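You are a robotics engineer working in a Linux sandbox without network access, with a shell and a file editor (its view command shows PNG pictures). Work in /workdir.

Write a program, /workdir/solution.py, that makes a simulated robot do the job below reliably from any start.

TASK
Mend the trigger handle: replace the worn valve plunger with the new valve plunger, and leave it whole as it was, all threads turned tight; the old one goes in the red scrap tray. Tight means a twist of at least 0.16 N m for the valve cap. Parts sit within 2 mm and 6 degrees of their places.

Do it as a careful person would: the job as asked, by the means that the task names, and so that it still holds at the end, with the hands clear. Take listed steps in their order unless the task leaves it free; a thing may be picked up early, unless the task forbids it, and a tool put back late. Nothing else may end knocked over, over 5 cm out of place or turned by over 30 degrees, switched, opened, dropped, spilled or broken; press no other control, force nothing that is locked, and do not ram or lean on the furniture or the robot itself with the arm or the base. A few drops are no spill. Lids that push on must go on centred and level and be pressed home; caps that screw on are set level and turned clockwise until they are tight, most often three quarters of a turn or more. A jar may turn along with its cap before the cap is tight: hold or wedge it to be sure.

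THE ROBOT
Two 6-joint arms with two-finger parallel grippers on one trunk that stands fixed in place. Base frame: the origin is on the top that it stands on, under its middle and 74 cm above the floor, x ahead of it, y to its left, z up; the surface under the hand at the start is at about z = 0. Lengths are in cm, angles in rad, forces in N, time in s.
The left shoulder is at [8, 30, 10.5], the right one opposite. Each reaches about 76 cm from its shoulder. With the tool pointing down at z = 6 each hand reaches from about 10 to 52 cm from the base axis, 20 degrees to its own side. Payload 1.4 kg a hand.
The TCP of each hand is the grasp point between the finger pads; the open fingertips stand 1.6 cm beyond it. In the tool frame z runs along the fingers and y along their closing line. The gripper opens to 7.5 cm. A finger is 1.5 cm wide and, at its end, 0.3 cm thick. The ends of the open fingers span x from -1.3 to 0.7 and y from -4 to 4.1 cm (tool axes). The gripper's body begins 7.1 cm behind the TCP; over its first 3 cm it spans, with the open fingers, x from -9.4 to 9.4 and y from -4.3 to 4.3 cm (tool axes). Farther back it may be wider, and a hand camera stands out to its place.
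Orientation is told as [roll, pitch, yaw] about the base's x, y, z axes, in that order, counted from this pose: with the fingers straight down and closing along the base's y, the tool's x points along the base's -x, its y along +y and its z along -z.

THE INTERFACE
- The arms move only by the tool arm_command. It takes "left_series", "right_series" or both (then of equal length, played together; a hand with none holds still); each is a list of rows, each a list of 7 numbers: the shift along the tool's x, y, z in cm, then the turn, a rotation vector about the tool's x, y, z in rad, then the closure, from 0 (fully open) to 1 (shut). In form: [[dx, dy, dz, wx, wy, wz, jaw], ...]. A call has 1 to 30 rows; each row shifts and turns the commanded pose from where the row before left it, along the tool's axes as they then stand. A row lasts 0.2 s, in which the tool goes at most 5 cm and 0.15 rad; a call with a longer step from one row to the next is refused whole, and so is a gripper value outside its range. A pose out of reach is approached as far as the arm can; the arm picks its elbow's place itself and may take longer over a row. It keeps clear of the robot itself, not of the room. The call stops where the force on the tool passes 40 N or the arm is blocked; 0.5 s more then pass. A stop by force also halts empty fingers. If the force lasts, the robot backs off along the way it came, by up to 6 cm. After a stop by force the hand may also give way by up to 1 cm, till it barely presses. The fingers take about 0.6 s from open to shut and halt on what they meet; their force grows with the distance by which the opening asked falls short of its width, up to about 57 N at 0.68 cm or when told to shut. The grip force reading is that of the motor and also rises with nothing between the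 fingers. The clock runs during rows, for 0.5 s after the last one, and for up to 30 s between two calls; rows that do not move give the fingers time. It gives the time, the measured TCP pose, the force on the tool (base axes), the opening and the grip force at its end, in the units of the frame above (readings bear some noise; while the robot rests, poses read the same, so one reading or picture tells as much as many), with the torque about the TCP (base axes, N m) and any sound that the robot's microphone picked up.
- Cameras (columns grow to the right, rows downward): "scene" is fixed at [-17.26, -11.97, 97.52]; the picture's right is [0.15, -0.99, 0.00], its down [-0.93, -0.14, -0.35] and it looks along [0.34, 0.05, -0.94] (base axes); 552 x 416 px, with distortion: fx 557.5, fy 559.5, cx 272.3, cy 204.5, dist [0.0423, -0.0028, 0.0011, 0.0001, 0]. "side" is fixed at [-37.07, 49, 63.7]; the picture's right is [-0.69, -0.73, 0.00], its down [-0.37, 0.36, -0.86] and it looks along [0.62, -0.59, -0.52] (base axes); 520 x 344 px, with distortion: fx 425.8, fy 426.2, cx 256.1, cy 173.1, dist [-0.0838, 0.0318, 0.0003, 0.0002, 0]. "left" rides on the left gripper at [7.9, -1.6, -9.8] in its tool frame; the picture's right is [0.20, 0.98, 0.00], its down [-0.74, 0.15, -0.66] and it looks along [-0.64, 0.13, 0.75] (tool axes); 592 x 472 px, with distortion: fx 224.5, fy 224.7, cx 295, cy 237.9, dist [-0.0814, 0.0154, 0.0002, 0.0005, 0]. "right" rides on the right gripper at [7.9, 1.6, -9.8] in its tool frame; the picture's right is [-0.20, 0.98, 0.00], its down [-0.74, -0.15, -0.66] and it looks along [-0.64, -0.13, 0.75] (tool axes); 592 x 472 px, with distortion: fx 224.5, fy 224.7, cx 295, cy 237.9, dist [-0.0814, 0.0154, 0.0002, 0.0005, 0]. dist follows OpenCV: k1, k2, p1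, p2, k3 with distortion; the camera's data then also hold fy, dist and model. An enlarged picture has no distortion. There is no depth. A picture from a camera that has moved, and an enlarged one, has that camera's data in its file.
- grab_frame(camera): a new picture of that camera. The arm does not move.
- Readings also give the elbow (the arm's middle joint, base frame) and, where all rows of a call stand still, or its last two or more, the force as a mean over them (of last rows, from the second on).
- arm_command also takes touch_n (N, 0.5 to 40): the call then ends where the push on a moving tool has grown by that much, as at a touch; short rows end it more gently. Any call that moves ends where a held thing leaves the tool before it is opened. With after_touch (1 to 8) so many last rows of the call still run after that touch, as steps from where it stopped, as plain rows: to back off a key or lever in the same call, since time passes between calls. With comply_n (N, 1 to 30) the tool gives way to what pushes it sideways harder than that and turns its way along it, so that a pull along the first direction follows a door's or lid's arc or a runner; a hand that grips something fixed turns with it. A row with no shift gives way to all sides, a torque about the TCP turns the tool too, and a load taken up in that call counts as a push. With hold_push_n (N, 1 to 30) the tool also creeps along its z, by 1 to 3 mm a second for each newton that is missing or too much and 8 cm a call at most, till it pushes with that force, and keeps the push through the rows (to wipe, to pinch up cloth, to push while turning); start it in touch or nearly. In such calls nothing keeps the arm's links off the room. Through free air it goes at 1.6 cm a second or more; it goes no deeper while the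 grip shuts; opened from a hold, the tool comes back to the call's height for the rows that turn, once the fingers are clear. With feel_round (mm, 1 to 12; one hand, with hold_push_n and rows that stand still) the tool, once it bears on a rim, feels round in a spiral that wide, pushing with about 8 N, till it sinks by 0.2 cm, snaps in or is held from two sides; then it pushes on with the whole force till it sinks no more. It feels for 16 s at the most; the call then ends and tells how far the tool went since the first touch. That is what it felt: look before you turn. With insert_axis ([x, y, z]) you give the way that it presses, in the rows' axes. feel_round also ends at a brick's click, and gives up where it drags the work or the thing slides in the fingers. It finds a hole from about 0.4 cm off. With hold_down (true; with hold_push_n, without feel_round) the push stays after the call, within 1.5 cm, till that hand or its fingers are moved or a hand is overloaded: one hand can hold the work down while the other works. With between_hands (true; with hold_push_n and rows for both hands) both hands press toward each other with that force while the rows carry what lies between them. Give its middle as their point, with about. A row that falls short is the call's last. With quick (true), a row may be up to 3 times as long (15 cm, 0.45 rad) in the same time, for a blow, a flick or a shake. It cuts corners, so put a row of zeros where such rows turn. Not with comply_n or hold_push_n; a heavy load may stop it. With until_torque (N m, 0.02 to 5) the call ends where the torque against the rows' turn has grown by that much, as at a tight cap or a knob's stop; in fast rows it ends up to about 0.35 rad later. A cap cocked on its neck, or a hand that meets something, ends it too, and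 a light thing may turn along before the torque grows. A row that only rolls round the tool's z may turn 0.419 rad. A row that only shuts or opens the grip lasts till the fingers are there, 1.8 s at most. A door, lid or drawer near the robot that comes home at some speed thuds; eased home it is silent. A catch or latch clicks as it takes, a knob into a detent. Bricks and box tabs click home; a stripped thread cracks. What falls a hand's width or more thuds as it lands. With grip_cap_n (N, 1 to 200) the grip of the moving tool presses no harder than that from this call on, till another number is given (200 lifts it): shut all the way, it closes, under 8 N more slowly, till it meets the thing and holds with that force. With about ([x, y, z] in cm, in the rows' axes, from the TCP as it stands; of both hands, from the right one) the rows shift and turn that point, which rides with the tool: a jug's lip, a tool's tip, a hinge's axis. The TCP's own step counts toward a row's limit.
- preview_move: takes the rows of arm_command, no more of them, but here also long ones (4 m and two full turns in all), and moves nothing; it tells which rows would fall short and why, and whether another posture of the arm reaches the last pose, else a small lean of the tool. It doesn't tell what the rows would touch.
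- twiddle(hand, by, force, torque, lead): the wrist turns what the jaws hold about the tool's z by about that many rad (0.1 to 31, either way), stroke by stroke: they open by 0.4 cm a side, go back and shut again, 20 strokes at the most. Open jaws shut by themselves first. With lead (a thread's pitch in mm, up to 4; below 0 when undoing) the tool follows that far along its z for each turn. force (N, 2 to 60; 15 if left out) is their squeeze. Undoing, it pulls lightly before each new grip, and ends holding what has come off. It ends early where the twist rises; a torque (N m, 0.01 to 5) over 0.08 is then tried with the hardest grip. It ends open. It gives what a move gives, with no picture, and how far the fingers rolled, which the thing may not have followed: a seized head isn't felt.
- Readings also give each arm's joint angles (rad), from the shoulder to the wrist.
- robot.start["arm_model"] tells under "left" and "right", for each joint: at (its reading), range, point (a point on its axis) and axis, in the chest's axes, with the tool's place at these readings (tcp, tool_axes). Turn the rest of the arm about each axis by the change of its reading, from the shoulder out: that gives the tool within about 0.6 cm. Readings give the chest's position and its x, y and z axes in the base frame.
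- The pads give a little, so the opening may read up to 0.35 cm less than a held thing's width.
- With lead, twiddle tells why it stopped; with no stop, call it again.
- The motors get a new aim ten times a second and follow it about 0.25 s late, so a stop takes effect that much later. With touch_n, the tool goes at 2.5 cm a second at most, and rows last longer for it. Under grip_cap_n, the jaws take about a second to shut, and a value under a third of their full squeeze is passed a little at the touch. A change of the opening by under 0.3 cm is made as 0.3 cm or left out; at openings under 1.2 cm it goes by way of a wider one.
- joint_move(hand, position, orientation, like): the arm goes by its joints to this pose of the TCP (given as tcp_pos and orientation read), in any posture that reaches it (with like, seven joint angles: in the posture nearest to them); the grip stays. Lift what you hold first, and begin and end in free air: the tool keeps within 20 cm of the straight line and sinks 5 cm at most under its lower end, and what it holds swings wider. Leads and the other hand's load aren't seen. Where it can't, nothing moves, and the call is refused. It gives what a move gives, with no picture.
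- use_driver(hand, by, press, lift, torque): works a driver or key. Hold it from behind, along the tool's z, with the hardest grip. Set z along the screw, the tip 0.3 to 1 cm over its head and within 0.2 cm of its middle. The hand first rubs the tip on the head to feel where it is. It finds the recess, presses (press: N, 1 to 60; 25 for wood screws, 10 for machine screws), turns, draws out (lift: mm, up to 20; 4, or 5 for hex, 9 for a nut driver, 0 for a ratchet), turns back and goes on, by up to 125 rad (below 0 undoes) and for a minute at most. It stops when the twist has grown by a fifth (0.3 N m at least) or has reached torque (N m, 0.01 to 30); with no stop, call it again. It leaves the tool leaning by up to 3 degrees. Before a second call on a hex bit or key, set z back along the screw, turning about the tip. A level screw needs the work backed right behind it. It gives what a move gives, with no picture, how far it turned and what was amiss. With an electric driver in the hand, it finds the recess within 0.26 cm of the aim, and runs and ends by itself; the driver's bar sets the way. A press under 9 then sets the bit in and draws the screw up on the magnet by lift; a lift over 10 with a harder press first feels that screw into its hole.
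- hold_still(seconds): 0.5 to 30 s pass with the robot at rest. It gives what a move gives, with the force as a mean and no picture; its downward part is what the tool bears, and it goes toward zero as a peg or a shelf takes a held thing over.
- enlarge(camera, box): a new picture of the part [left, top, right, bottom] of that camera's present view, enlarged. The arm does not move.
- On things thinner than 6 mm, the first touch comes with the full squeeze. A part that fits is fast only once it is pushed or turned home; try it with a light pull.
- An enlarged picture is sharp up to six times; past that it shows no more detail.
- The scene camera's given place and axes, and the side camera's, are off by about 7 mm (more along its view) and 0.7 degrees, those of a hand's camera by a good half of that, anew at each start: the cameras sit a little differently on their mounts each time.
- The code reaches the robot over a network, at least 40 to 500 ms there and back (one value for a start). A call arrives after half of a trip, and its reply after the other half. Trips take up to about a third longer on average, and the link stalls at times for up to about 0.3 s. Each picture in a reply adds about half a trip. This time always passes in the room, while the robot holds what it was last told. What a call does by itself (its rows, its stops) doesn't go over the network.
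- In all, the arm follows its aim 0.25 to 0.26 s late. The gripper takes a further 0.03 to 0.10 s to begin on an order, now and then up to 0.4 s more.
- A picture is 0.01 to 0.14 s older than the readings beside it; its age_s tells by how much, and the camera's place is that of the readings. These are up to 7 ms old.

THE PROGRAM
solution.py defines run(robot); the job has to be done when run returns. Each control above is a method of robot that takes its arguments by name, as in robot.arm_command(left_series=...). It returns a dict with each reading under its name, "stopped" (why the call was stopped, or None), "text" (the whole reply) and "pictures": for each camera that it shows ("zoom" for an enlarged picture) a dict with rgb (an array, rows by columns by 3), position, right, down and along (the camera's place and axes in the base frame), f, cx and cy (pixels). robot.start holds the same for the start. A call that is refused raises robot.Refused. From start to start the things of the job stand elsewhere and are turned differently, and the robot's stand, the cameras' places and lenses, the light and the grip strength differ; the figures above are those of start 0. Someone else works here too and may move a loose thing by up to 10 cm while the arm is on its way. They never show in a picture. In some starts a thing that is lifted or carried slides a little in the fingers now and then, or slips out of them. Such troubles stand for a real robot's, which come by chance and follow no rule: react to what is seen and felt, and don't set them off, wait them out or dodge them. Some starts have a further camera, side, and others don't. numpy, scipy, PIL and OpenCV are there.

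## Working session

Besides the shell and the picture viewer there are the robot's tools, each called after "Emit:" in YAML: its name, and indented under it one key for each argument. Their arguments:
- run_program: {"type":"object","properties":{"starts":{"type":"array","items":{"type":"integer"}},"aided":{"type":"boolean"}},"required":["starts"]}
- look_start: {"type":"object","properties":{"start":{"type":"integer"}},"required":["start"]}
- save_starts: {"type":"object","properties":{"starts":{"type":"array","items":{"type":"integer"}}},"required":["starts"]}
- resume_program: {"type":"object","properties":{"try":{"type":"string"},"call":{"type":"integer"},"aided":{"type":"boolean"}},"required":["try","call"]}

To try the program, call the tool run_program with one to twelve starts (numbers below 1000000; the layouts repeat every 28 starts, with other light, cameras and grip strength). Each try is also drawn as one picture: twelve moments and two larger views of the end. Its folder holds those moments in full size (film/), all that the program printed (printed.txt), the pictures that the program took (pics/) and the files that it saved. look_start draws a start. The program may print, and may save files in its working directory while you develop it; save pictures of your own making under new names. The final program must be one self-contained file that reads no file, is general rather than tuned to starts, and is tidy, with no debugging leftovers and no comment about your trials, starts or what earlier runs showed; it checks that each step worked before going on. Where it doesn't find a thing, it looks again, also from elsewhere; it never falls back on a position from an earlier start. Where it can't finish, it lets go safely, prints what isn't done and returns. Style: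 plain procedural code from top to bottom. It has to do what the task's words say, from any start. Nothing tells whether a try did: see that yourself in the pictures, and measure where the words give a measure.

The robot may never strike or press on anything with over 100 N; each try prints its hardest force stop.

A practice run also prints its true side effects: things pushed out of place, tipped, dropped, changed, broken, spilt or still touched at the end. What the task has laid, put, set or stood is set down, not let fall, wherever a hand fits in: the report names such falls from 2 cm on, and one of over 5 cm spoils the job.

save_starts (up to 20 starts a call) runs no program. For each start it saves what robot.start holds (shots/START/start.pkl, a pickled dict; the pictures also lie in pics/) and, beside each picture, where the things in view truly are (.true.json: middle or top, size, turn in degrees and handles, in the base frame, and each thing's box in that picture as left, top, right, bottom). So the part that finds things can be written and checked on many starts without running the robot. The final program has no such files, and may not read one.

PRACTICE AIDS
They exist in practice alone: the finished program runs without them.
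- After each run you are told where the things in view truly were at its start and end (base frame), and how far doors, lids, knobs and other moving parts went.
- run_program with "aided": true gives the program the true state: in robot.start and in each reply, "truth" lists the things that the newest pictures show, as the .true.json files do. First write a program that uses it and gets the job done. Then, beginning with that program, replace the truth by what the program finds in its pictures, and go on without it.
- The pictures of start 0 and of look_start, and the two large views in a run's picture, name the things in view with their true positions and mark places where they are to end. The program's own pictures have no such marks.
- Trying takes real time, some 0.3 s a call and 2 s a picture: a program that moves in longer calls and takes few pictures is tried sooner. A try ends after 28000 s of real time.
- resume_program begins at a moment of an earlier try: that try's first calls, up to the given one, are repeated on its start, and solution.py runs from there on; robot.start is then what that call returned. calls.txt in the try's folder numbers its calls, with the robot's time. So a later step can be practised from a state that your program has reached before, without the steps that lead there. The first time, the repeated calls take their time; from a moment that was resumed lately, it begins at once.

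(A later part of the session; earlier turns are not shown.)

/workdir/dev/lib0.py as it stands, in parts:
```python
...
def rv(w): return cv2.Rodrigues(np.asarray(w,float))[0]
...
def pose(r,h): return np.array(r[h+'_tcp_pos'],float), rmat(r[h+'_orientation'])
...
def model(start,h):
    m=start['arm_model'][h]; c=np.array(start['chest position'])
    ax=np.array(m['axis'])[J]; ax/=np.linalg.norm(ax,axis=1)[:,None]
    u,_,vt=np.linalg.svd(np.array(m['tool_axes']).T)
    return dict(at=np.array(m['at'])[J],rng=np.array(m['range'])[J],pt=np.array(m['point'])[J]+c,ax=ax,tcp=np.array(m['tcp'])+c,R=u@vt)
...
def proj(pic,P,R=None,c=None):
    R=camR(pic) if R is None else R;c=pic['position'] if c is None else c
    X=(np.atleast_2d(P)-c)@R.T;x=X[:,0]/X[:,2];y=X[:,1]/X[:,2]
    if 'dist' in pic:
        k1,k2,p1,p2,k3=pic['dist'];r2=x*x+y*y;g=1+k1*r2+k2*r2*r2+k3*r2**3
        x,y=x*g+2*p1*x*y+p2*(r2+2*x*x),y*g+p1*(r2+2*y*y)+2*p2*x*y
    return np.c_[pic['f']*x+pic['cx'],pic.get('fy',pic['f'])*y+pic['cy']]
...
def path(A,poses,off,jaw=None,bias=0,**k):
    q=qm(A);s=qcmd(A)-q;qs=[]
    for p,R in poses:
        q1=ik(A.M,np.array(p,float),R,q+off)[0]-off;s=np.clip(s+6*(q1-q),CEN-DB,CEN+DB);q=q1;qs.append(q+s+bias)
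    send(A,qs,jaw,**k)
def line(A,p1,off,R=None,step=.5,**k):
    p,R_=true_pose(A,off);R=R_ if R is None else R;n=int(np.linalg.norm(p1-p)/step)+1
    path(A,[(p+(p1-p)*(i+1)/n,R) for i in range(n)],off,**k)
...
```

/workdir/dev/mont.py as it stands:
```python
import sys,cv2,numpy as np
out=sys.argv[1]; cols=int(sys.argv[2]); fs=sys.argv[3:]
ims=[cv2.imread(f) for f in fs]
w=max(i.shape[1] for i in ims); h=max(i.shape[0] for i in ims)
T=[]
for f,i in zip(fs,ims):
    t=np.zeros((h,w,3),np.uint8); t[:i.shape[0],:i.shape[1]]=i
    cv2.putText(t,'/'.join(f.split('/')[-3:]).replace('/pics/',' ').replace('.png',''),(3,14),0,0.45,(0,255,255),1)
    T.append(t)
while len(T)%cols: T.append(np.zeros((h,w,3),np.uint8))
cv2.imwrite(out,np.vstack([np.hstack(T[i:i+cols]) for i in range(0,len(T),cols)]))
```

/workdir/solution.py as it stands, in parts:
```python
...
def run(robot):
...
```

```bash
cd /workdir; cut -c1-190 runs/011_start13/printed.txt | sed "s/'centre': //; s/'tilt'/t/; s/'foot_top_z': //; s/  */ /g" | awk '/CAP/{printf " || %s\n",$0;next}{printf "\n%s",$0}' | grep -v '^$' | cut -c1-230 | grep -v '^ready\|^grip' | head -90
```

```text
relax t 465.4 true [ 39.35 -24.5 9.1 ] [-0.3 0.1 84.2] slack [ 2 -20 -10 10 0 2] F [-5.9, -1.9, -3.2] T [0.0, 0.03, -0.04] gap 2.9 32.6 
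open t 466.8 true [ 39.3 -24.49 9.11] [-0. 0.1 84.2] slack [ 2 -21 -7 5 1 2] F [-7.6, -2.1, -2.5] T [0.0, -0.05, -0.01] gap 4.9 0.1  ||  CAP {[39.2, -24.4, 8.2], 'yaw': -127.0, t: 0, [6.6, 9.8]}
up t 470.1 true [ 39.51 -24.33 13.11] [-0.3 0.1 84.3] slack [ 7 -18 -9 12 0 13] F [-8.6, -2.5, -4.4] T [-0.04, -0.12, 0.07] gap 4.9 0.0 
jm t 471.1 true [ 39.55 -24.35 13.14] [-0.3 0.1 84.3] slack [ 1 -1 2 0 0 1] F [0.5, 0.1, -0.4] T [0.0, 0.03, -0.03] gap 4.9 0.0 
turned t 489.0 true [ 39.49 -24.41 9.42] [ 1.1 -0.2 -64.9] slack [ -5 -16 13 -2 -2 15] F [8.4, 0.7, 3.0] T [0.02, 0.13, 0.16] gap 2.94 7.4  ||  CAP {[39.2, -24.4, 8.1], 'yaw': 84.0, t: 0, [6.5, 9.7]}
 ||  CAP {[39.2, -24.4, 8.1], 'yaw': 85.0, t: 0, [6.5, 9.7]}
turned t 510.4 true [ 39.51 -24.43 9.51] [ 1.2 -0.5 -64.6] slack [ -8 -13 18 -5 6 17] F [7.7, 1.4, 3.2] T [-0.1, 0.01, 0.13] gap 2.94 12.0  ||  CAP {[39.2, -24.4, 8.1], 'yaw': -63.0, t: 0, [6.5, 9.7]}
 ||  CAP {[39.2, -24.4, 8.1], 'yaw': -64.0, t: 0, [6.5, 9.7]}
turned t 531.7 true [ 39.51 -24.47 9.31] [ 0.9 -0.5 -64.2] slack [ -7 -18 19 -6 5 25] F [7.1, 1.2, 2.7] T [-0.07, -0.11, 0.1] gap 2.93 9.9  ||  CAP {[39.2, -24.4, 8.0], 'yaw': 149.0, t: 0, [6.4, 9.6]}
 ||  CAP {[39.2, -24.4, 8.0], 'yaw': 149.0, t: 0, [6.4, 9.6]}
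turned t 553.0 true [ 39.52 -24.48 8.97] [ 0.3 -0.2 -64.8] slack [ -7 -29 22 -9 2 16] F [7.8, 0.7, 1.9] T [0.07, 0.0, 0.1] gap 2.96 12.8  ||  CAP {[39.2, -24.4, 7.9], 'yaw': 0.0, t: 0, [6.3, 9.5]}
 ||  CAP {[39.2, -24.4, 7.9], 'yaw': 0.0, t: 0, [6.3, 9.5]}
turned t 574.6 true [ 39.5 -24.43 9.28] [ 1. -0.4 -64.3] slack [ -8 -18 23 -10 4 23] F [7.7, -0.3, 3.7] T [-0.05, -0.04, 0.13] gap 2.94 9.5  ||  CAP {[39.2, -24.4, 7.8], 'yaw': -147.0, t: 0, [6.2, 9.4]}
 ||  CAP {[39.2, -24.4, 7.8], 'yaw': -147.0, t: 0, [6.2, 9.4]}
turned t 595.9 true [ 39.5 -24.44 9.01] [ 0.7 -0.4 -64.9] slack [ -7 -20 18 -6 -2 13] F [8.7, 1.1, 2.3] T [0.03, -0.01, 0.11] gap 2.94 10.9  ||  CAP {[39.2, -24.4, 7.7], 'yaw': 64.0, t: 0, [6.1, 9.3]}
 ||  CAP {[39.2, -24.4, 7.7], 'yaw': 64.0, t: 0, [6.1, 9.3]}
turn 0 t 612.1 true [ 39.28 -24.52 8.93] [ 0.2 -0.2 47.1] slack [ -4 13 -24 15 -3 22] F [-7.1, -2.9, -1.4] T [0.11, 0.27, 0.12] gap 2.94 11.0  ||  CAP {[39.2, -24.4, 7.7], 'yaw': 28.0, t: 0, [6.1, 9.3]}
turn 1 t 614.8 true [ 39.24 -24.49 8.94] [ 0.1 -0.2 9.7] slack [ -6 17 -29 20 9 16] F [-8.1, -0.8, -0.8] T [0.22, 0.0, 0.1] gap 2.94 11.1  ||  CAP {[39.2, -24.4, 7.7], 'yaw': -9.0, t: 0, [6.1, 9.3]}
turn 2 t 617.6 true [ 39.39 -24.41 8.97] [ 0.2 -0.7 -27.5] slack [ -9 -19 11 -3 4 14] F [6.5, 0.3, 3.2] T [0.13, -0.13, 0.11] gap 2.94 10.8  ||  CAP {[39.2, -24.4, 7.7], 'yaw': -46.0, t: 0, [6.1, 9.3]}
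turn 3 t 620.4 true [ 39.47 -24.34 8.98] [ 0.7 -0.1 -64.4] slack [ -9 -23 16 -4 -4 21] F [7.1, 1.9, 2.0] T [-0.14, -0.11, 0.11] gap 2.94 10.7  ||  CAP {[39.2, -24.4, 7.6], 'yaw': -83.0, t: 0, [6.0, 9.2]}
 ||  CAP {[39.2, -24.4, 7.6], 'yaw': -83.0, t: 0, [6.0, 9.2]}
turn 0 t 638.2 true [ 39.34 -24.49 9.17] [-0.2 -0.2 48.3] slack [ -9 17 -20 12 3 37] F [-7.5, -0.2, -3.9] T [-0.02, 0.16, 0.3] gap 2.93 9.9  ||  CAP {[39.2, -24.4, 7.6], 'yaw': -116.0, t: 0, [6.0, 9.2]}
turn 1 t 641.0 true [ 40.12 -24.33 9.27] [ 0.5 -2.3 10.7] slack [ -5 16 -10 36 5 35] F [-7.8, -1.4, -4.4] T [0.11, 0.07, 0.28] gap 2.9 7.6  ||  CAP {[39.2, -24.4, 7.6], 'yaw': -117.0, t: 0, [6.0, 9.2]}
turn 2 t 643.7 true [ 40.8 -25.03 9.32] [ 1.1 -4.1 -28.2] slack [ 3 -13 25 36 -16 15] F [10.4, -0.6, 5.2] T [0.02, 0.12, 0.17] gap 2.1 8.2  ||  CAP {[39.2, -24.4, 7.6], 'yaw': -117.0, t: 0, [6.0, 9.2]}
STOP stopped in row 6 (right hand): the held thing left the tool; the commanded pose is now the measured one
turn 3 t 646.5 true [ 40.65 -26.05 9.39] [ 2.1 -4.5 -59.8] slack [0 0 0 0 0 0] F [-0.2, 0.0, -0.8] T [-0.02, -0.01, 0.01] gap 0.0 3.3 stopped in row 6 (right hand): the held thing le ||  CAP {[39.2, -24.4, 7.6], 'yaw': -117.0, t: 
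 ||  CAP {[39.2, -24.4, 7.6], 'yaw': -117.0, t: 0, [6.0, 9.2]}
turn 0 t 664.1 true [ 39.28 -24.55 9.01] [ 0.2 0.1 48.6] slack [ -6 12 -21 9 5 45] F [-7.5, -1.8, -4.2] T [0.08, 0.06, 0.27] gap 2.94 7.2  ||  CAP {[39.2, -24.4, 7.6], 'yaw': -118.0, t: 0, [6.0, 9.2]}
turn 1 t 666.8 true [ 38.71 -24.61 9.05] [ 0. 0.9 11.3] slack [ -9 18 -30 -2 6 41] F [-8.0, -1.2, -3.5] T [0.15, 0.0, 0.23] gap 2.94 11.6  ||  CAP {[39.2, -24.4, 7.6], 'yaw': -118.0, t: 0, [6.0, 9.2]}
turn 2 t 669.6 true [ 38.67 -24.13 9.1 ] [ 0.4 1.3 -25.7] slack [-12 -21 13 -31 23 43] F [8.4, 2.6, 3.3] T [-0.03, 0.05, 0.22] gap 2.93 10.9  ||  CAP {[39.2, -24.4, 7.6], 'yaw': -118.0, t: 0, [6.0, 9.2]}
turn 3 t 672.3 true [ 39.09 -23.69 9.13] [ 0.6 1.2 -62.2] slack [-19 -27 23 -19 31 48] F [8.2, 3.6, 1.7] T [-0.11, -0.11, 0.32] gap 2.91 10.4  ||  CAP {[39.2, -24.4, 7.6], 'yaw': -118.0, t: 0, [6.0, 9.2]}
 ||  CAP {[39.2, -24.4, 7.6], 'yaw': -118.0, t: 0, [6.0, 9.2]}
turn 0 t 690.0 true [ 39.3 -24.45 8.88] [-0.1 -0.3 48.4] slack [ -8 17 -32 23 9 39] F [-8.7, -0.7, -4.7] T [0.03, 0.1, 0.23] gap 2.94 7.1  ||  CAP {[39.2, -24.4, 7.6], 'yaw': -118.0, t: 0, [6.0, 9.2]}
turn 1 t 692.8 true [ 38.87 -24.56 8.94] [-0. 0.9 11. ] slack [ -9 13 -27 2 6 36] F [-9.3, -1.8, -4.4] T [0.16, 0.05, 0.22] gap 2.94 11.7  ||  CAP {[39.2, -24.4, 7.6], 'yaw': -118.0, t: 0, [6.0, 9.2]}
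turn 2 t 695.5 true [ 39.42 -24.43 8.94] [ 0.5 -0.4 -25.6] slack [ -9 -24 17 -5 8 47] F [8.6, 1.2, 2.8] T [0.1, 0.0, 0.3] gap 2.94 12.6  ||  CAP {[39.2, -24.4, 7.6], 'yaw': -119.0, t: 0, [6.0, 9.2]}
turn 3 t 698.3 true [ 39.11 -23.72 8.98] [ 0.7 1. -62.2] slack [-20 -26 16 -11 27 47] F [7.3, 2.6, 1.5] T [-0.17, -0.08, 0.31] gap 2.91 10.7  ||  CAP {[39.2, -24.4, 7.6], 'yaw': -119.0, t: 0, [6.0, 9.2]}
 ||  CAP {[39.2, -24.4, 7.6], 'yaw': -119.0, t: 0, [6.0, 9.2]}
turn 0 t 716.0 true [ 39.24 -24.6 9.05] [-0. 0.3 48.8] slack [ -8 14 -23 8 4 47] F [-8.5, -2.1, 0.6] T [0.09, 0.2, 0.29] gap 2.94 16.2  ||  CAP {[39.2, -24.4, 7.6], 'yaw': -127.0, t: 0, [6.0, 9.2]}
turn 1 t 718.8 true [ 39.13 -24.48 9.07] [ 0.5 -0.1 11.9] slack [ -7 19 -27 13 3 53] F [-8.8, -1.8, -0.2] T [0.15, 0.01, 0.36] gap 2.94 17.3  ||  CAP {[39.2, -24.4, 7.6], 'yaw': -127.0, t: 0, [6.0, 9.2]}
turn 2 t 721.7 true [ 39.16 -24.33 9.13] [ 0.3 -0.1 -25.4] slack [-12 -20 18 -16 11 47] F [8.8, 1.6, 3.0] T [0.06, 0.11, 0.41] gap 2.91 16.2  ||  CAP {[39.2, -24.4, 7.6], 'yaw': -127.0, t: 0, [6.0, 9.2]}
turn 3 t 724.5 true [ 39.16 -23.85 9.12] [ 0.8 0.7 -62.5] slack [-18 -22 17 -11 24 45] F [8.7, 3.6, 2.1] T [-0.13, -0.03, 0.34] gap 2.93 17.2  ||  CAP {[39.2, -24.4, 7.6], 'yaw': -127.0, t: 0, [6.0, 9.2]}
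 ||  CAP {[39.2, -24.4, 7.6], 'yaw': -127.0, t: 0, [6.0, 9.2]}
turn 0 t 741.6 true [ 39.24 -24.61 9.06] [-0. 0.1 50.3] slack [ -9 19 -29 11 6 72] F [-5.4, -2.0, -3.2] T [0.02, 0.38, 0.48] gap 2.91 34.1  ||  CAP {[39.2, -24.4, 7.6], 'yaw': -127.0, t: 0, [6.0, 9.2]}
turn 1 t 744.4 true [ 39.46 -24.44 9.09] [ 0.4 -1. 14.4] slack [-13 20 -26 25 5 92] F [-6.8, -1.1, -2.8] T [0.18, 0.03, 0.75] gap 2.9 33.0  ||  CAP {[39.2, -24.4, 7.6], 'yaw': -127.0, t: 0, [6.0, 9.2]}
turn 2 t 747.1 true [ 39.41 -24.45 9.13] [ 0.6 -1.2 -24.2] slack [-13 -14 11 3 6 68] F [5.1, 0.6, 1.1] T [0.12, -0.09, 0.55] gap 2.9 32.7  ||  CAP {[39.2, -24.4, 7.6], 'yaw': -127.0, t: 0, [6.0, 9.2]}
turn 3 t 749.9 true [ 39.64 -24.71 9.15] [ 1. -1.6 -61.9] slack [-10 -20 23 2 -19 63] F [10.7, 0.1, 3.5] T [-0.19, 0.37, 0.5] gap 2.91 34.1  ||  CAP {[39.2, -24.4, 7.6], 'yaw': -127.0, t: 0, [6.0, 9.2]}
 ||  CAP {[39.2, -24.4, 7.6], 'yaw': -127.0, t: 0, [6.0, 9.2]}
turn 0 t 766.2 true [ 39.42 -24.36 8.92] [ 0.1 -0. 53.7] slack [-19 17 -30 16 5 121] F [-8.4, -2.3, 1.5] T [0.0, 0.12, 1.06] gap 2.91 55.8  ||  CAP {[39.2, -24.4, 7.6], 'yaw': -127.0, t: 0, [6.0, 9.2]}
turn 1 t 769.0 true [ 39.72 -24.37 8.95] [ 0.3 -1.3 16.5] slack [-18 15 -23 33 14 123] F [-6.8, -0.8, -0.2] T [0.1, 0.23, 1.1] gap 2.86 55.7  ||  CAP {[39.2, -24.4, 7.6], 'yaw': -127.0, t: 0, [6.0, 9.2]}
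STOP stopped in row 8 (right hand): the held thing left the tool; the commanded pose is now the measured one
turn 2 t 771.9 true [ 41.49 -25.13 8.97] [ 1.5 -5.1 -27.3] slack [0 0 0 0 0 0] F [0.3, -0.2, 0.6] T [-0.01, -0.04, -0.05] gap 0.0 43.2 stopped in row 8 (right hand): the held thing l ||  CAP {[39.2, -24.4, 7.6], 'yaw': -124.0, t: 
turn 3 t 774.8 true [ 41.17 -25.53 9.01] [ 3.2 -3.7 -65.4] slack [ 8 -24 27 51 -45 24] F [8.9, -3.8, 1.4] T [0.14, -0.09, 0.13] gap 0.0 43.2  ||  CAP {[39.2, -24.4, 7.6], 'yaw': -124.0, t: 0, [6.0, 9.2]}
 ||  CAP {[39.2, -24.4, 7.6], 'yaw': -124.0, t: 0, [6.0, 9.2]}
 ||  CAP {[39.2, -24.4, 7.6], 'yaw': -124.0, t: 0, [6.0, 9.2]}
```

```bash
cd /workdir
python dev/mont.py dev/m.png 3 runs/009_start13/pics/{190,198,205,212,215,225,237,256,287}_zoom.png
```

```text
(no output)
```

View /workdir/dev/m.png

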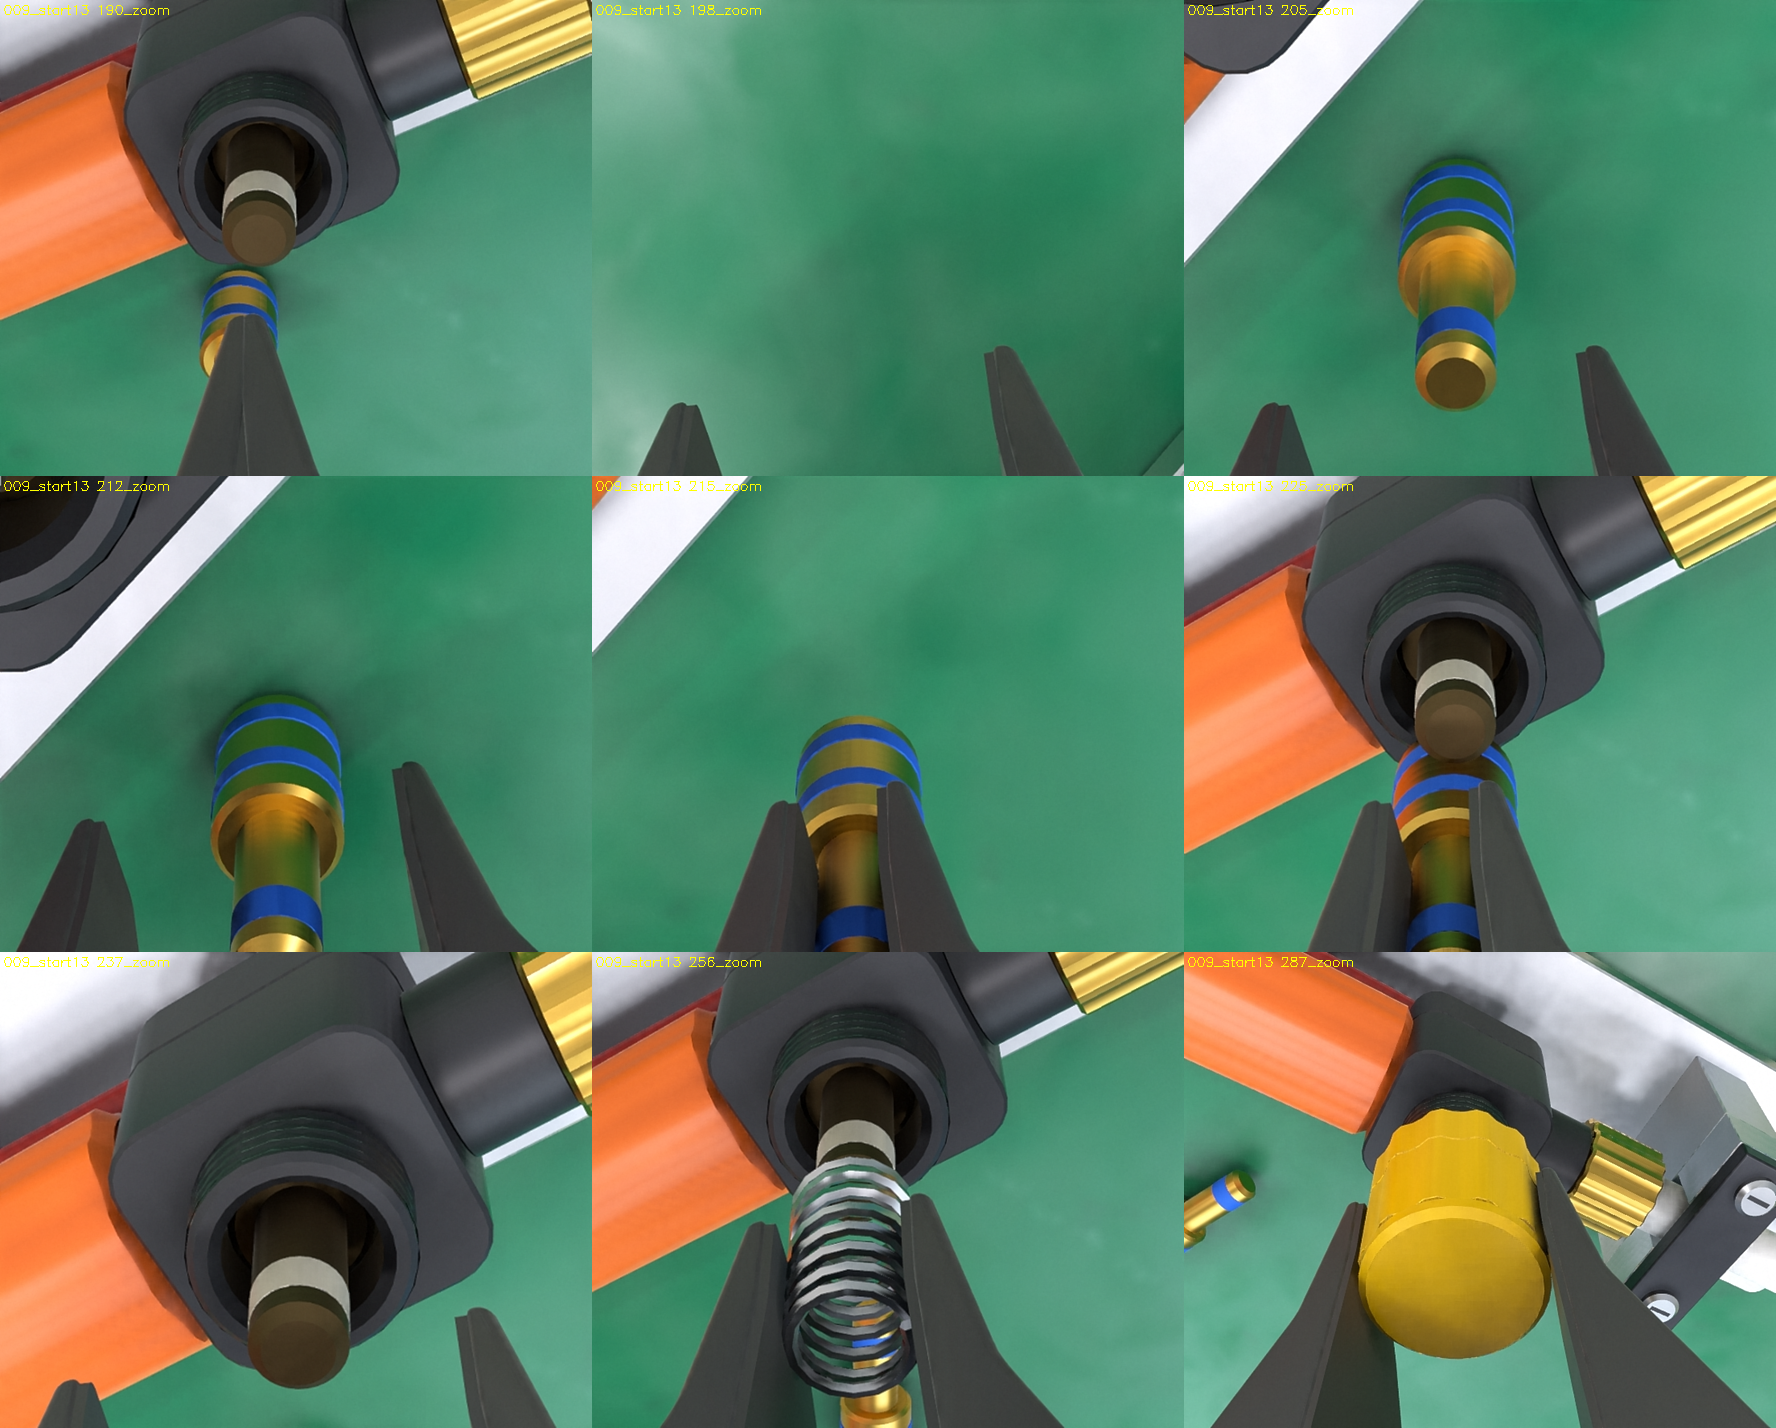

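```bash
cd /workdir; cat > dev/t6.py <<'E'
exec(open('dev/lib0.py').read())
import sys;sys.path.insert(0,'dev');from lay import truth as TR
ims=[]
for s,cam in ((0,'side'),(4,'scene'),(12,'scene'),(12,'side'),(18,'side'),(13,'side')):
    st=pickle.load(open(f'shots/{s}/start.pkl','rb'));pic=st['pictures'][cam];T=TR(s)['leaflet']
    im=cv2.resize(pic['rgb'][:,:,::-1],None,fx=1.6,fy=1.6,interpolation=cv2.INTER_CUBIC)
    R=rv([0,0,np.radians(T['yaw'])]);c=np.array([*T['centre'][:2],0])
    P=np.array([[x,y,z] for x in(-21,21) for y in(-9.65,9.65) for z in(0,26.5)])
    u=(proj(pic,P@R.T+c)*1.6).astype(int)
    for i in range(8):
        for j in range(i):
            if bin(i^j).count('1')==1: cv2.line(im,tuple(u[i]),tuple(u[j]),(255,0,255),1)
    cv2.circle(im,tuple(u[0]),5,(0,0,255),2)
    cv2.imwrite(f'/tmp/a{len(ims)}.png',im);ims.append(f'/tmp/a{len(ims)}.png')
import os;os.system('python dev/mont.py dev/m.png 2 '+' '.join(ims))
M=model(st,'right');print(M)
E
python dev/t6.py
```

```text
{'at': array([0.01 , 0.451, 1.289, 1.42 , 1.556, 0.019]), 'rng': array([[-2.583,  3.019],
       [-1.536,  2.059],
       [ 0.035,  3.054],
       [-1.536,  1.536],
       [ 0.035,  3.107],
       [-2.059,  2.059]]), 'pt': array([[  6.  , -30.01,   6.41],
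       [  8.  , -29.99,  10.5 ],
       [ 19.51, -29.87,  34.26],
       [ 44.67, -29.62,  36.06],
       [ 48.48, -29.58,  28.58],
       [ 44.47, -29.57,  25.13]]), 'ax': array([[ 0.   ,  0.   ,  1.   ],
       [-0.01 ,  1.   ,  0.   ],
       [-0.01 ,  1.   ,  0.   ],
       [-0.01 ,  1.   ,  0.   ],
       [-1.   , -0.01 ,  0.018],
       [-0.019,  0.014, -1.   ]]), 'tcp': array([ 39.83, -29.34,  12.11]), 'R': array([[-1.   ,  0.009, -0.018],
       [ 0.009,  1.   ,  0.014],
       [ 0.019,  0.014, -1.   ]])}
```

View /workdir/dev/m.png

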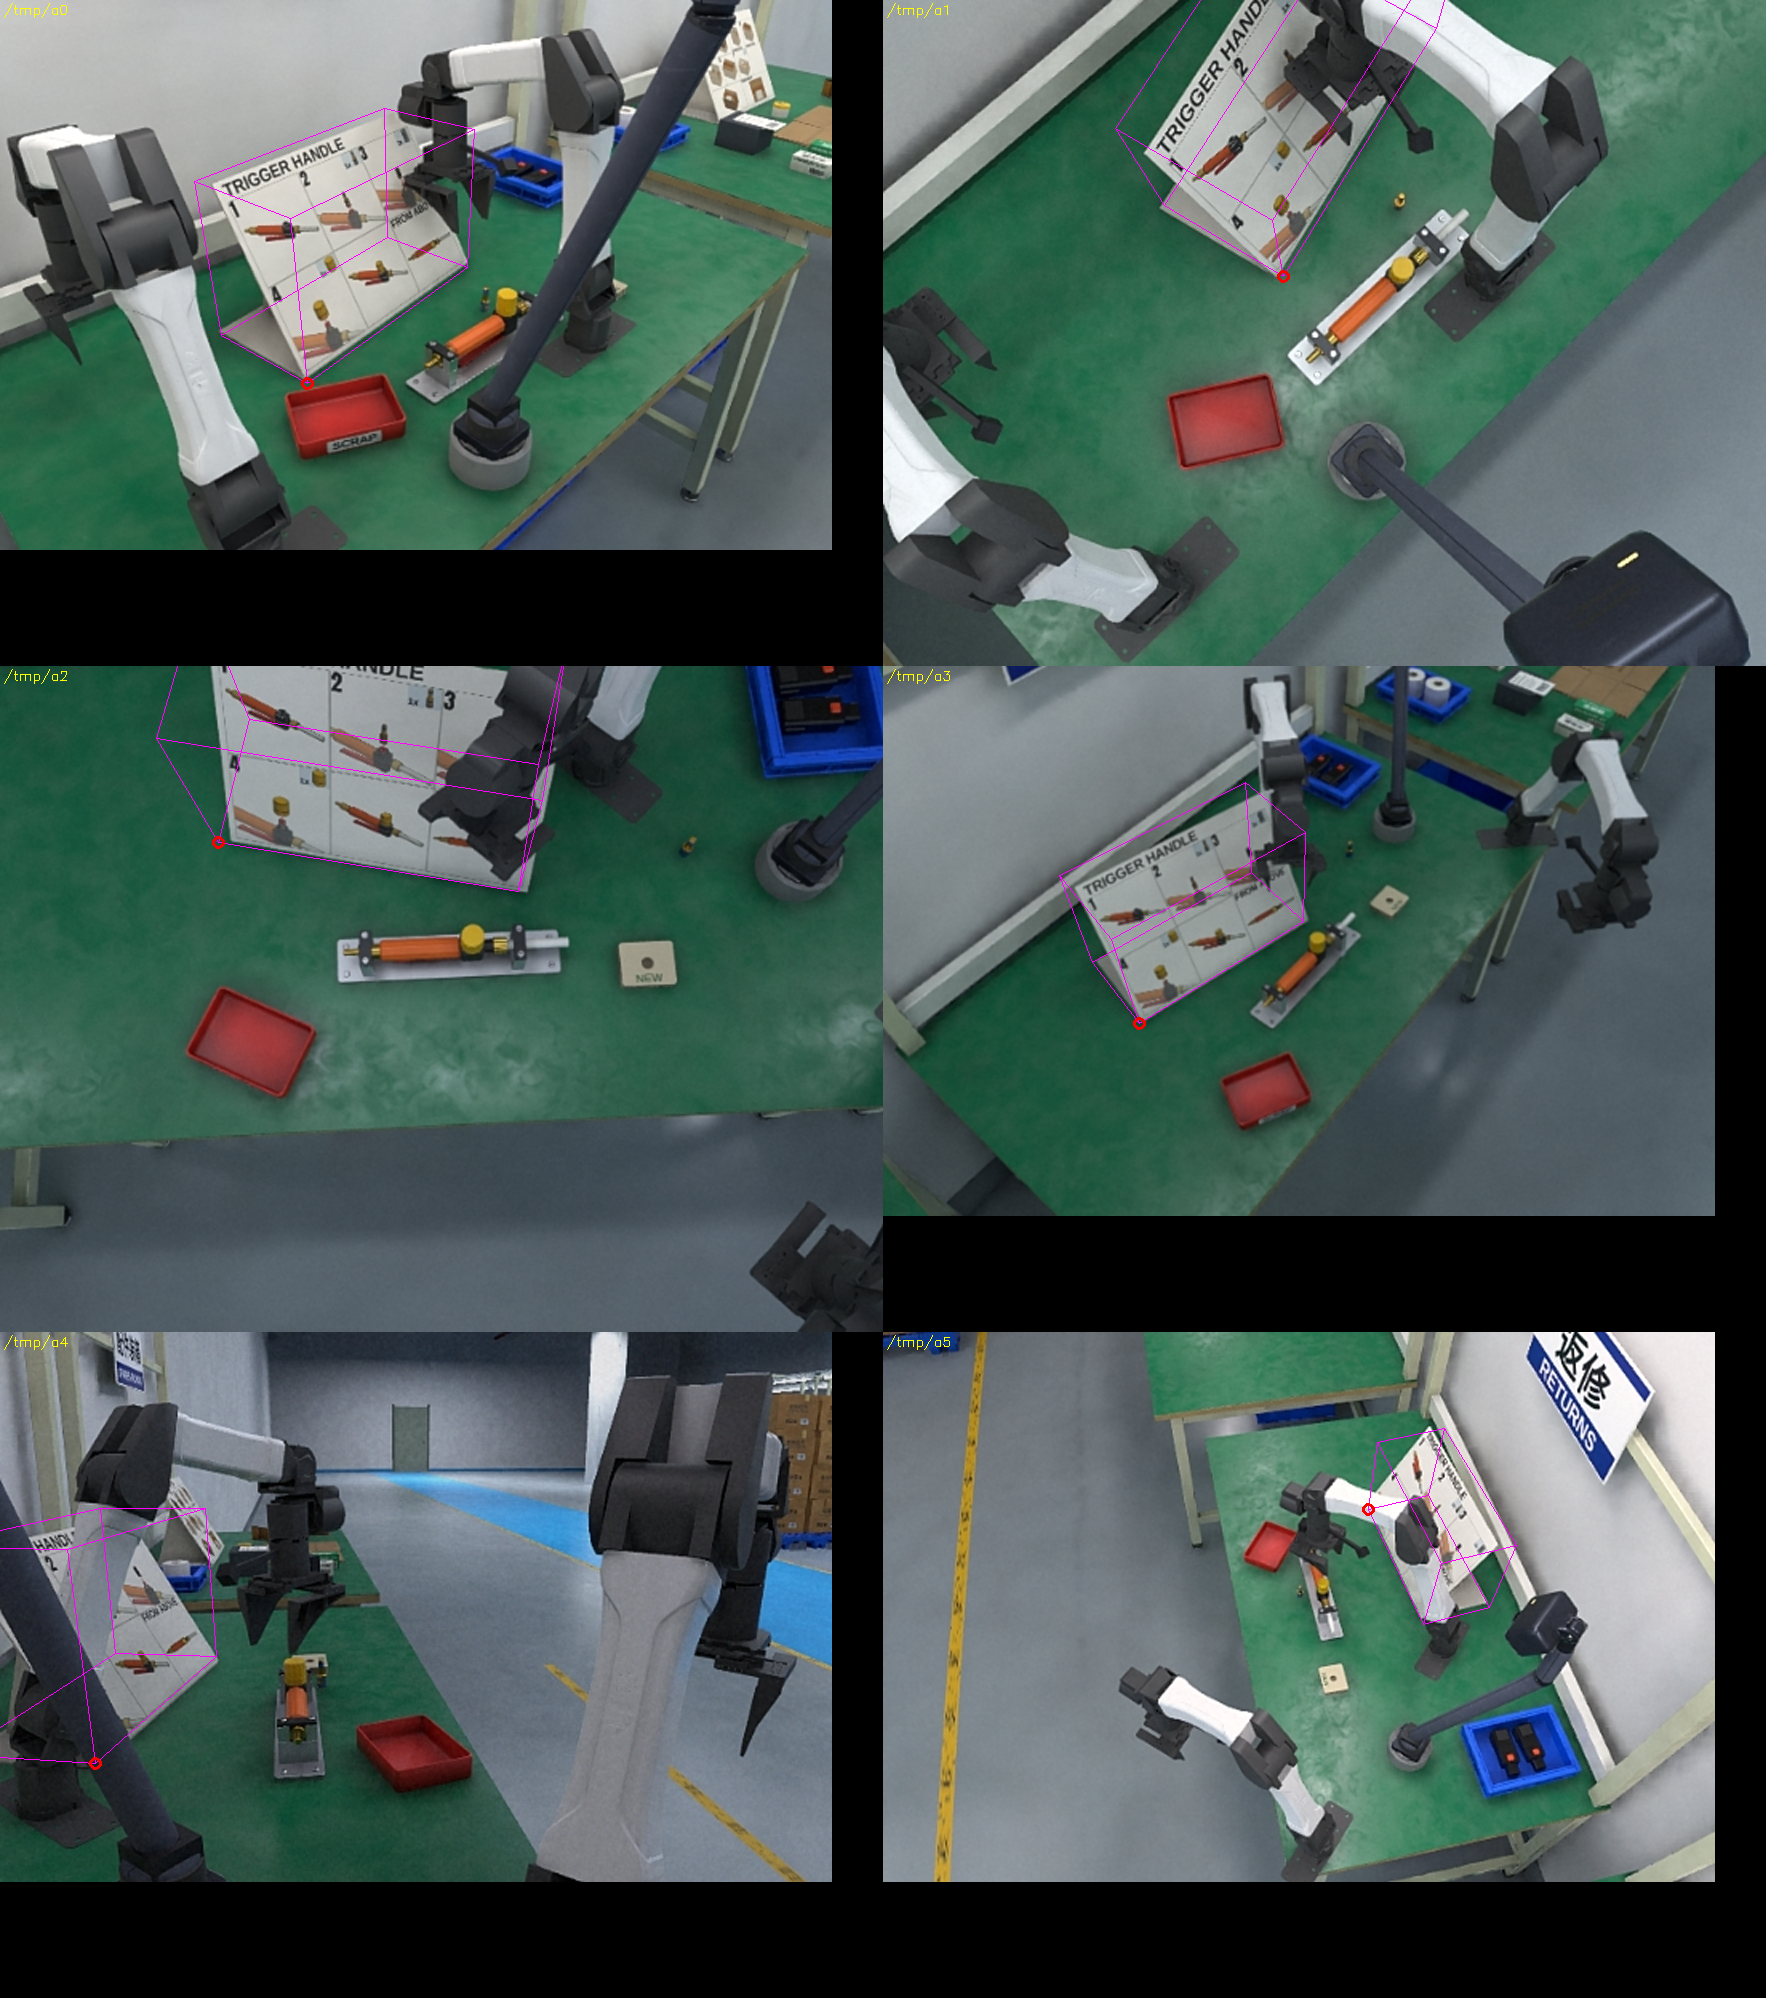

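```bash
cd /workdir; cat > dev/t7.py <<'E'
exec(open('dev/lib0.py').read())
import sys;sys.path.insert(0,'dev');from lay import truth as TR
out={k:[] for k in('cap','grip','tray','leaf','bench','plate')};faces=[];sizes=set()
for s in range(40):
    st=pickle.load(open(f'shots/{s}/start.pkl','rb'));T=TR(s)
    sizes.add(tuple((k,*T[k]['size']) for k in sorted(T)))
    for cam in('scene','side'):
        pic=st['pictures'][cam];im=pic['rgb'];hsv=cv2.cvtColor(im.astype(np.float32),cv2.COLOR_RGB2HSV)
        def at(name,P):
            t=T[name];u=proj(pic,np.array(P)@rv([0,0,np.radians(t['yaw'])]).T+[*t['centre'][:2],0]).astype(int)
            u=u[(u[:,0]>0)&(u[:,1]>0)&(u[:,0]<im.shape[1])&(u[:,1]<im.shape[0])];return hsv[u[:,1],u[:,0]]
        def box(x,y,z): return np.array([[a,b,z] for a in np.linspace(*x,12) for b in np.linspace(*y,12)])
        for k,v,h0,h1,s0 in(('cap',at('valve cap',box((-2,2),(-2,2),8)),33,70,.4),('grip',at('valve cap',box((-10,-3),(-2,2),5)),5,33,.4),('tray',at('red scrap tray',box((-6,6),(-4,4),1.5)),-30,20,.3),('bench',hsv[::5,::5].reshape(-1,3),100,190,.25)):
            v=v.copy();v[:,0]=(v[:,0]+60)%360-60;v=v[(v[:,0]>h0)&(v[:,0]<h1)&(v[:,1]>s0)]
            out[k].append(np.median(v,0) if len(v)>8 else np.full(3,np.nan))
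        v=at('leaflet',[[x,-9.65+15.1*t,26.5*t] for x in np.linspace(-19,19,20) for t in np.linspace(.05,.95,12)]);m=np.median(v,0) if len(v)>30 else np.full(3,np.nan);out['leaf'].append([*m[:2],m[2]/out['bench'][-1][2]])
        if cam=='scene':
            t=T['leaflet'];X,Tt=np.meshgrid(np.linspace(-25,25,250),np.linspace(1.15,-.15,200))
            u=proj(pic,np.c_[X.ravel(),-9.65+15.1*Tt.ravel(),26.5*Tt.ravel()]@rv([0,0,np.radians(t['yaw'])]).T+[*t['centre'][:2],0]).astype(np.float32).reshape(200,250,2)
            faces.append(cv2.remap(im,u[...,0],u[...,1],cv2.INTER_LINEAR,borderValue=(255,0,255)).astype(float))
for k,v in out.items():
    if v: print(k,np.nanpercentile(np.array(v),[0,5,50,95,100],axis=0).T.round(2).tolist())
print(sizes)
F=np.array(faces);F[(F[...,1]==0)&(F[...,0]==255)]=np.nan
cv2.imwrite('dev/m.png',cv2.resize(np.nan_to_num(np.nanmedian(F,0))[:,:,::-1].astype(np.uint8),None,fx=3,fy=3))
print([(s,round(pickle.load(open(f'shots/{s}/start.pkl','rb'))['pictures']['scene']['f']/pickle.load(open(f'shots/{s}/start.pkl','rb'))['pictures']['scene']['position'][2],1)) for s in range(40)])
E
python dev/t7.py 2>&1 | grep -v Warn
```

```text
cap [[42.76, 44.49, 47.3, 50.53, 55.53], [0.53, 0.63, 0.74, 0.84, 0.9], [95.0, 119.9, 169.0, 228.15, 254.0]]
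grip [[16.95, 17.69, 19.34, 21.36, 22.26], [0.58, 0.61, 0.73, 0.78, 0.79], [103.5, 131.0, 175.0, 217.8, 246.0]]
tray [[-1.7, -0.95, 1.12, 2.93, 4.11], [0.55, 0.58, 0.64, 0.73, 0.77], [88.5, 118.9, 147.0, 190.05, 205.5]]
leaf [[30.0, 38.68, 137.5, 200.0, 213.91], [0.02, 0.03, 0.05, 0.09, 0.12], [0.88, 1.18, 1.69, 1.9, 2.05]]
bench [[143.25, 144.73, 150.63, 156.44, 157.78], [0.46, 0.48, 0.53, 0.58, 0.61], [78.0, 85.9, 101.5, 125.25, 145.0]]
{(('leaflet', 42.0, 19.3, 26.5), ('new valve plunger', 1.5, 1.5, 4.5), ('plain trigger housing', 11.4, 4.4, 3.1), ('red scrap tray', 14.0, 10.0, 3.0), ('returns bench stock tray', 17.0, 23.0, 4.5), ('spares board', 7.2, 6.0, 1.5), ('valve cap', 3.0, 3.0, 3.2)), (('leaflet', 42.0, 19.3, 26.5), ('new valve plunger', 1.5, 1.5, 4.5), ('red scrap tray', 14.0, 10.0, 3.0), ('spares board', 7.2, 6.0, 1.5), ('valve cap', 3.0, 3.0, 3.2))}
[(0, np.float64(5.7)), (1, np.float64(3.9)), (2, np.float64(2.6)), (3, np.float64(3.9)), (4, np.float64(4.7)), (5, np.float64(5.1)), (6, np.float64(5.4)), (7, np.float64(4.5)), (8, np.float64(4.4)), (9, np.float64(4.2)), (10, np.float64(4.3)), (11, np.float64(5.1)), (12, np.float64(4.9)), (13, np.float64(5.2)), (14, np.float64(3.9)), (15, np.float64(4.2)), (16, np.float64(4.2)), (17, np.float64(4.0)), (18, np.float64(4.9)), (19, np.float64(5.0)), (20, np.float64(3.9)), (21, np.float64(3.3)), (22, np.float64(4.8)), (23, np.float64(3.9)), (24, np.float64(4.3)), (25, np.float64(3.7)), (26, np.float64(4.0)), (27, np.float64(3.8)), (28, np.float64(3.2)), (29, np.float64(3.9)), (30, np.float64(4.3)), (31, np.float64(4.5)), (32, np.float64(4.9)), (33, np.float64(3.8)), (34, np.float64(3.5)), (35, np.float64(4.2)), (36, np.float64(3.9)), (37, np.float64(4.3)), (38, np.float64(4.2)), (39, np.float64(3.7))]
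```

View /workdir/dev/m.png

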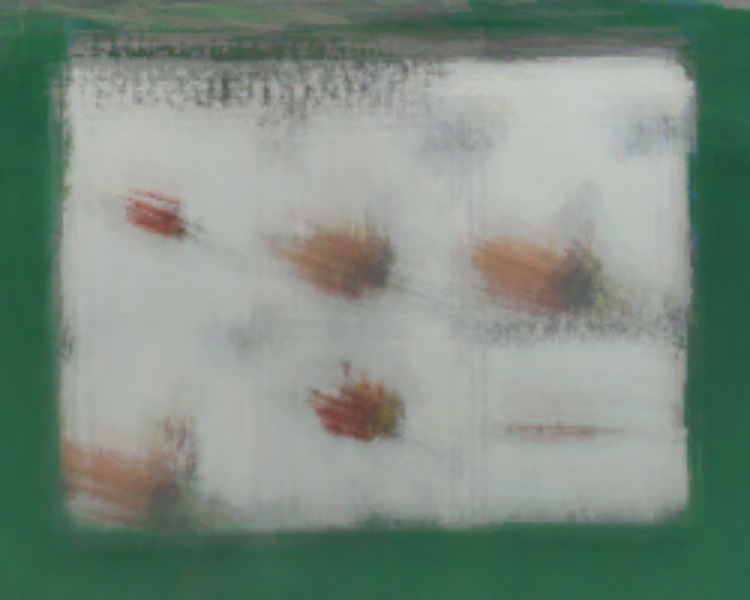

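```bash
cd /workdir; cat > dev/t8.py <<'E'
exec(open('dev/lib0.py').read())
c=[]
for s in range(40):
    st=pickle.load(open(f'shots/{s}/start.pkl','rb'))
    for cam in('scene','side'):
        pic=st['pictures'][cam]
        for h in('left','right'):
            p,R=pose(st,h);ctr=p+R@[-2,0,-7];u=proj(pic,ctr)[0];d=ctr-pic['position'];D=np.linalg.norm(d);v=R.T@d/D;w=16*pic['f']/D
            H,W=pic['rgb'].shape[:2]
            if w*.8<u[0]<W-w*.8 and w*.8<u[1]<H-w*.8 and d@pic['along']>0: c.append((s,cam,h,v,w))
ims=[]
for ax in(1,0):
    for s,cam,h,v,w in sorted(c,key=lambda t:-abs(t[3][ax])**2*t[4])[:(6 if ax else 3)]:
        st=pickle.load(open(f'shots/{s}/start.pkl','rb'));pic=st['pictures'][cam];p,R=pose(st,h)
        a,b=np.meshgrid(np.linspace(-16,14,600),np.linspace(-26,4,600));P=np.zeros((600*600,3));P[:,1-ax]=a.ravel();P[:,2]=b.ravel()
        u=proj(pic,p+P@R.T).astype(np.float32).reshape(600,600,2);im=cv2.remap(pic['rgb'],u[...,0],u[...,1],cv2.INTER_CUBIC)[:,:,::-1]
        im=(255*(im/255.)**.6).astype(np.uint8).copy()
        for x in range(-15,15,5):
            for z in range(-25,5,5): cv2.circle(im,((x+16)*20,(z+26)*20),4 if (x,z)==(0,0) else 2,(0,0,255),-1)
        f=f'/tmp/{s}{cam}{h}{np.round(v,1)}.png'.replace(' ','_');cv2.imwrite(f,im);ims.append(f)
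import subprocess;subprocess.run(['python','dev/mont.py','dev/m.png','3',*ims])
E
python dev/t8.py
```

```text
(no output)
```

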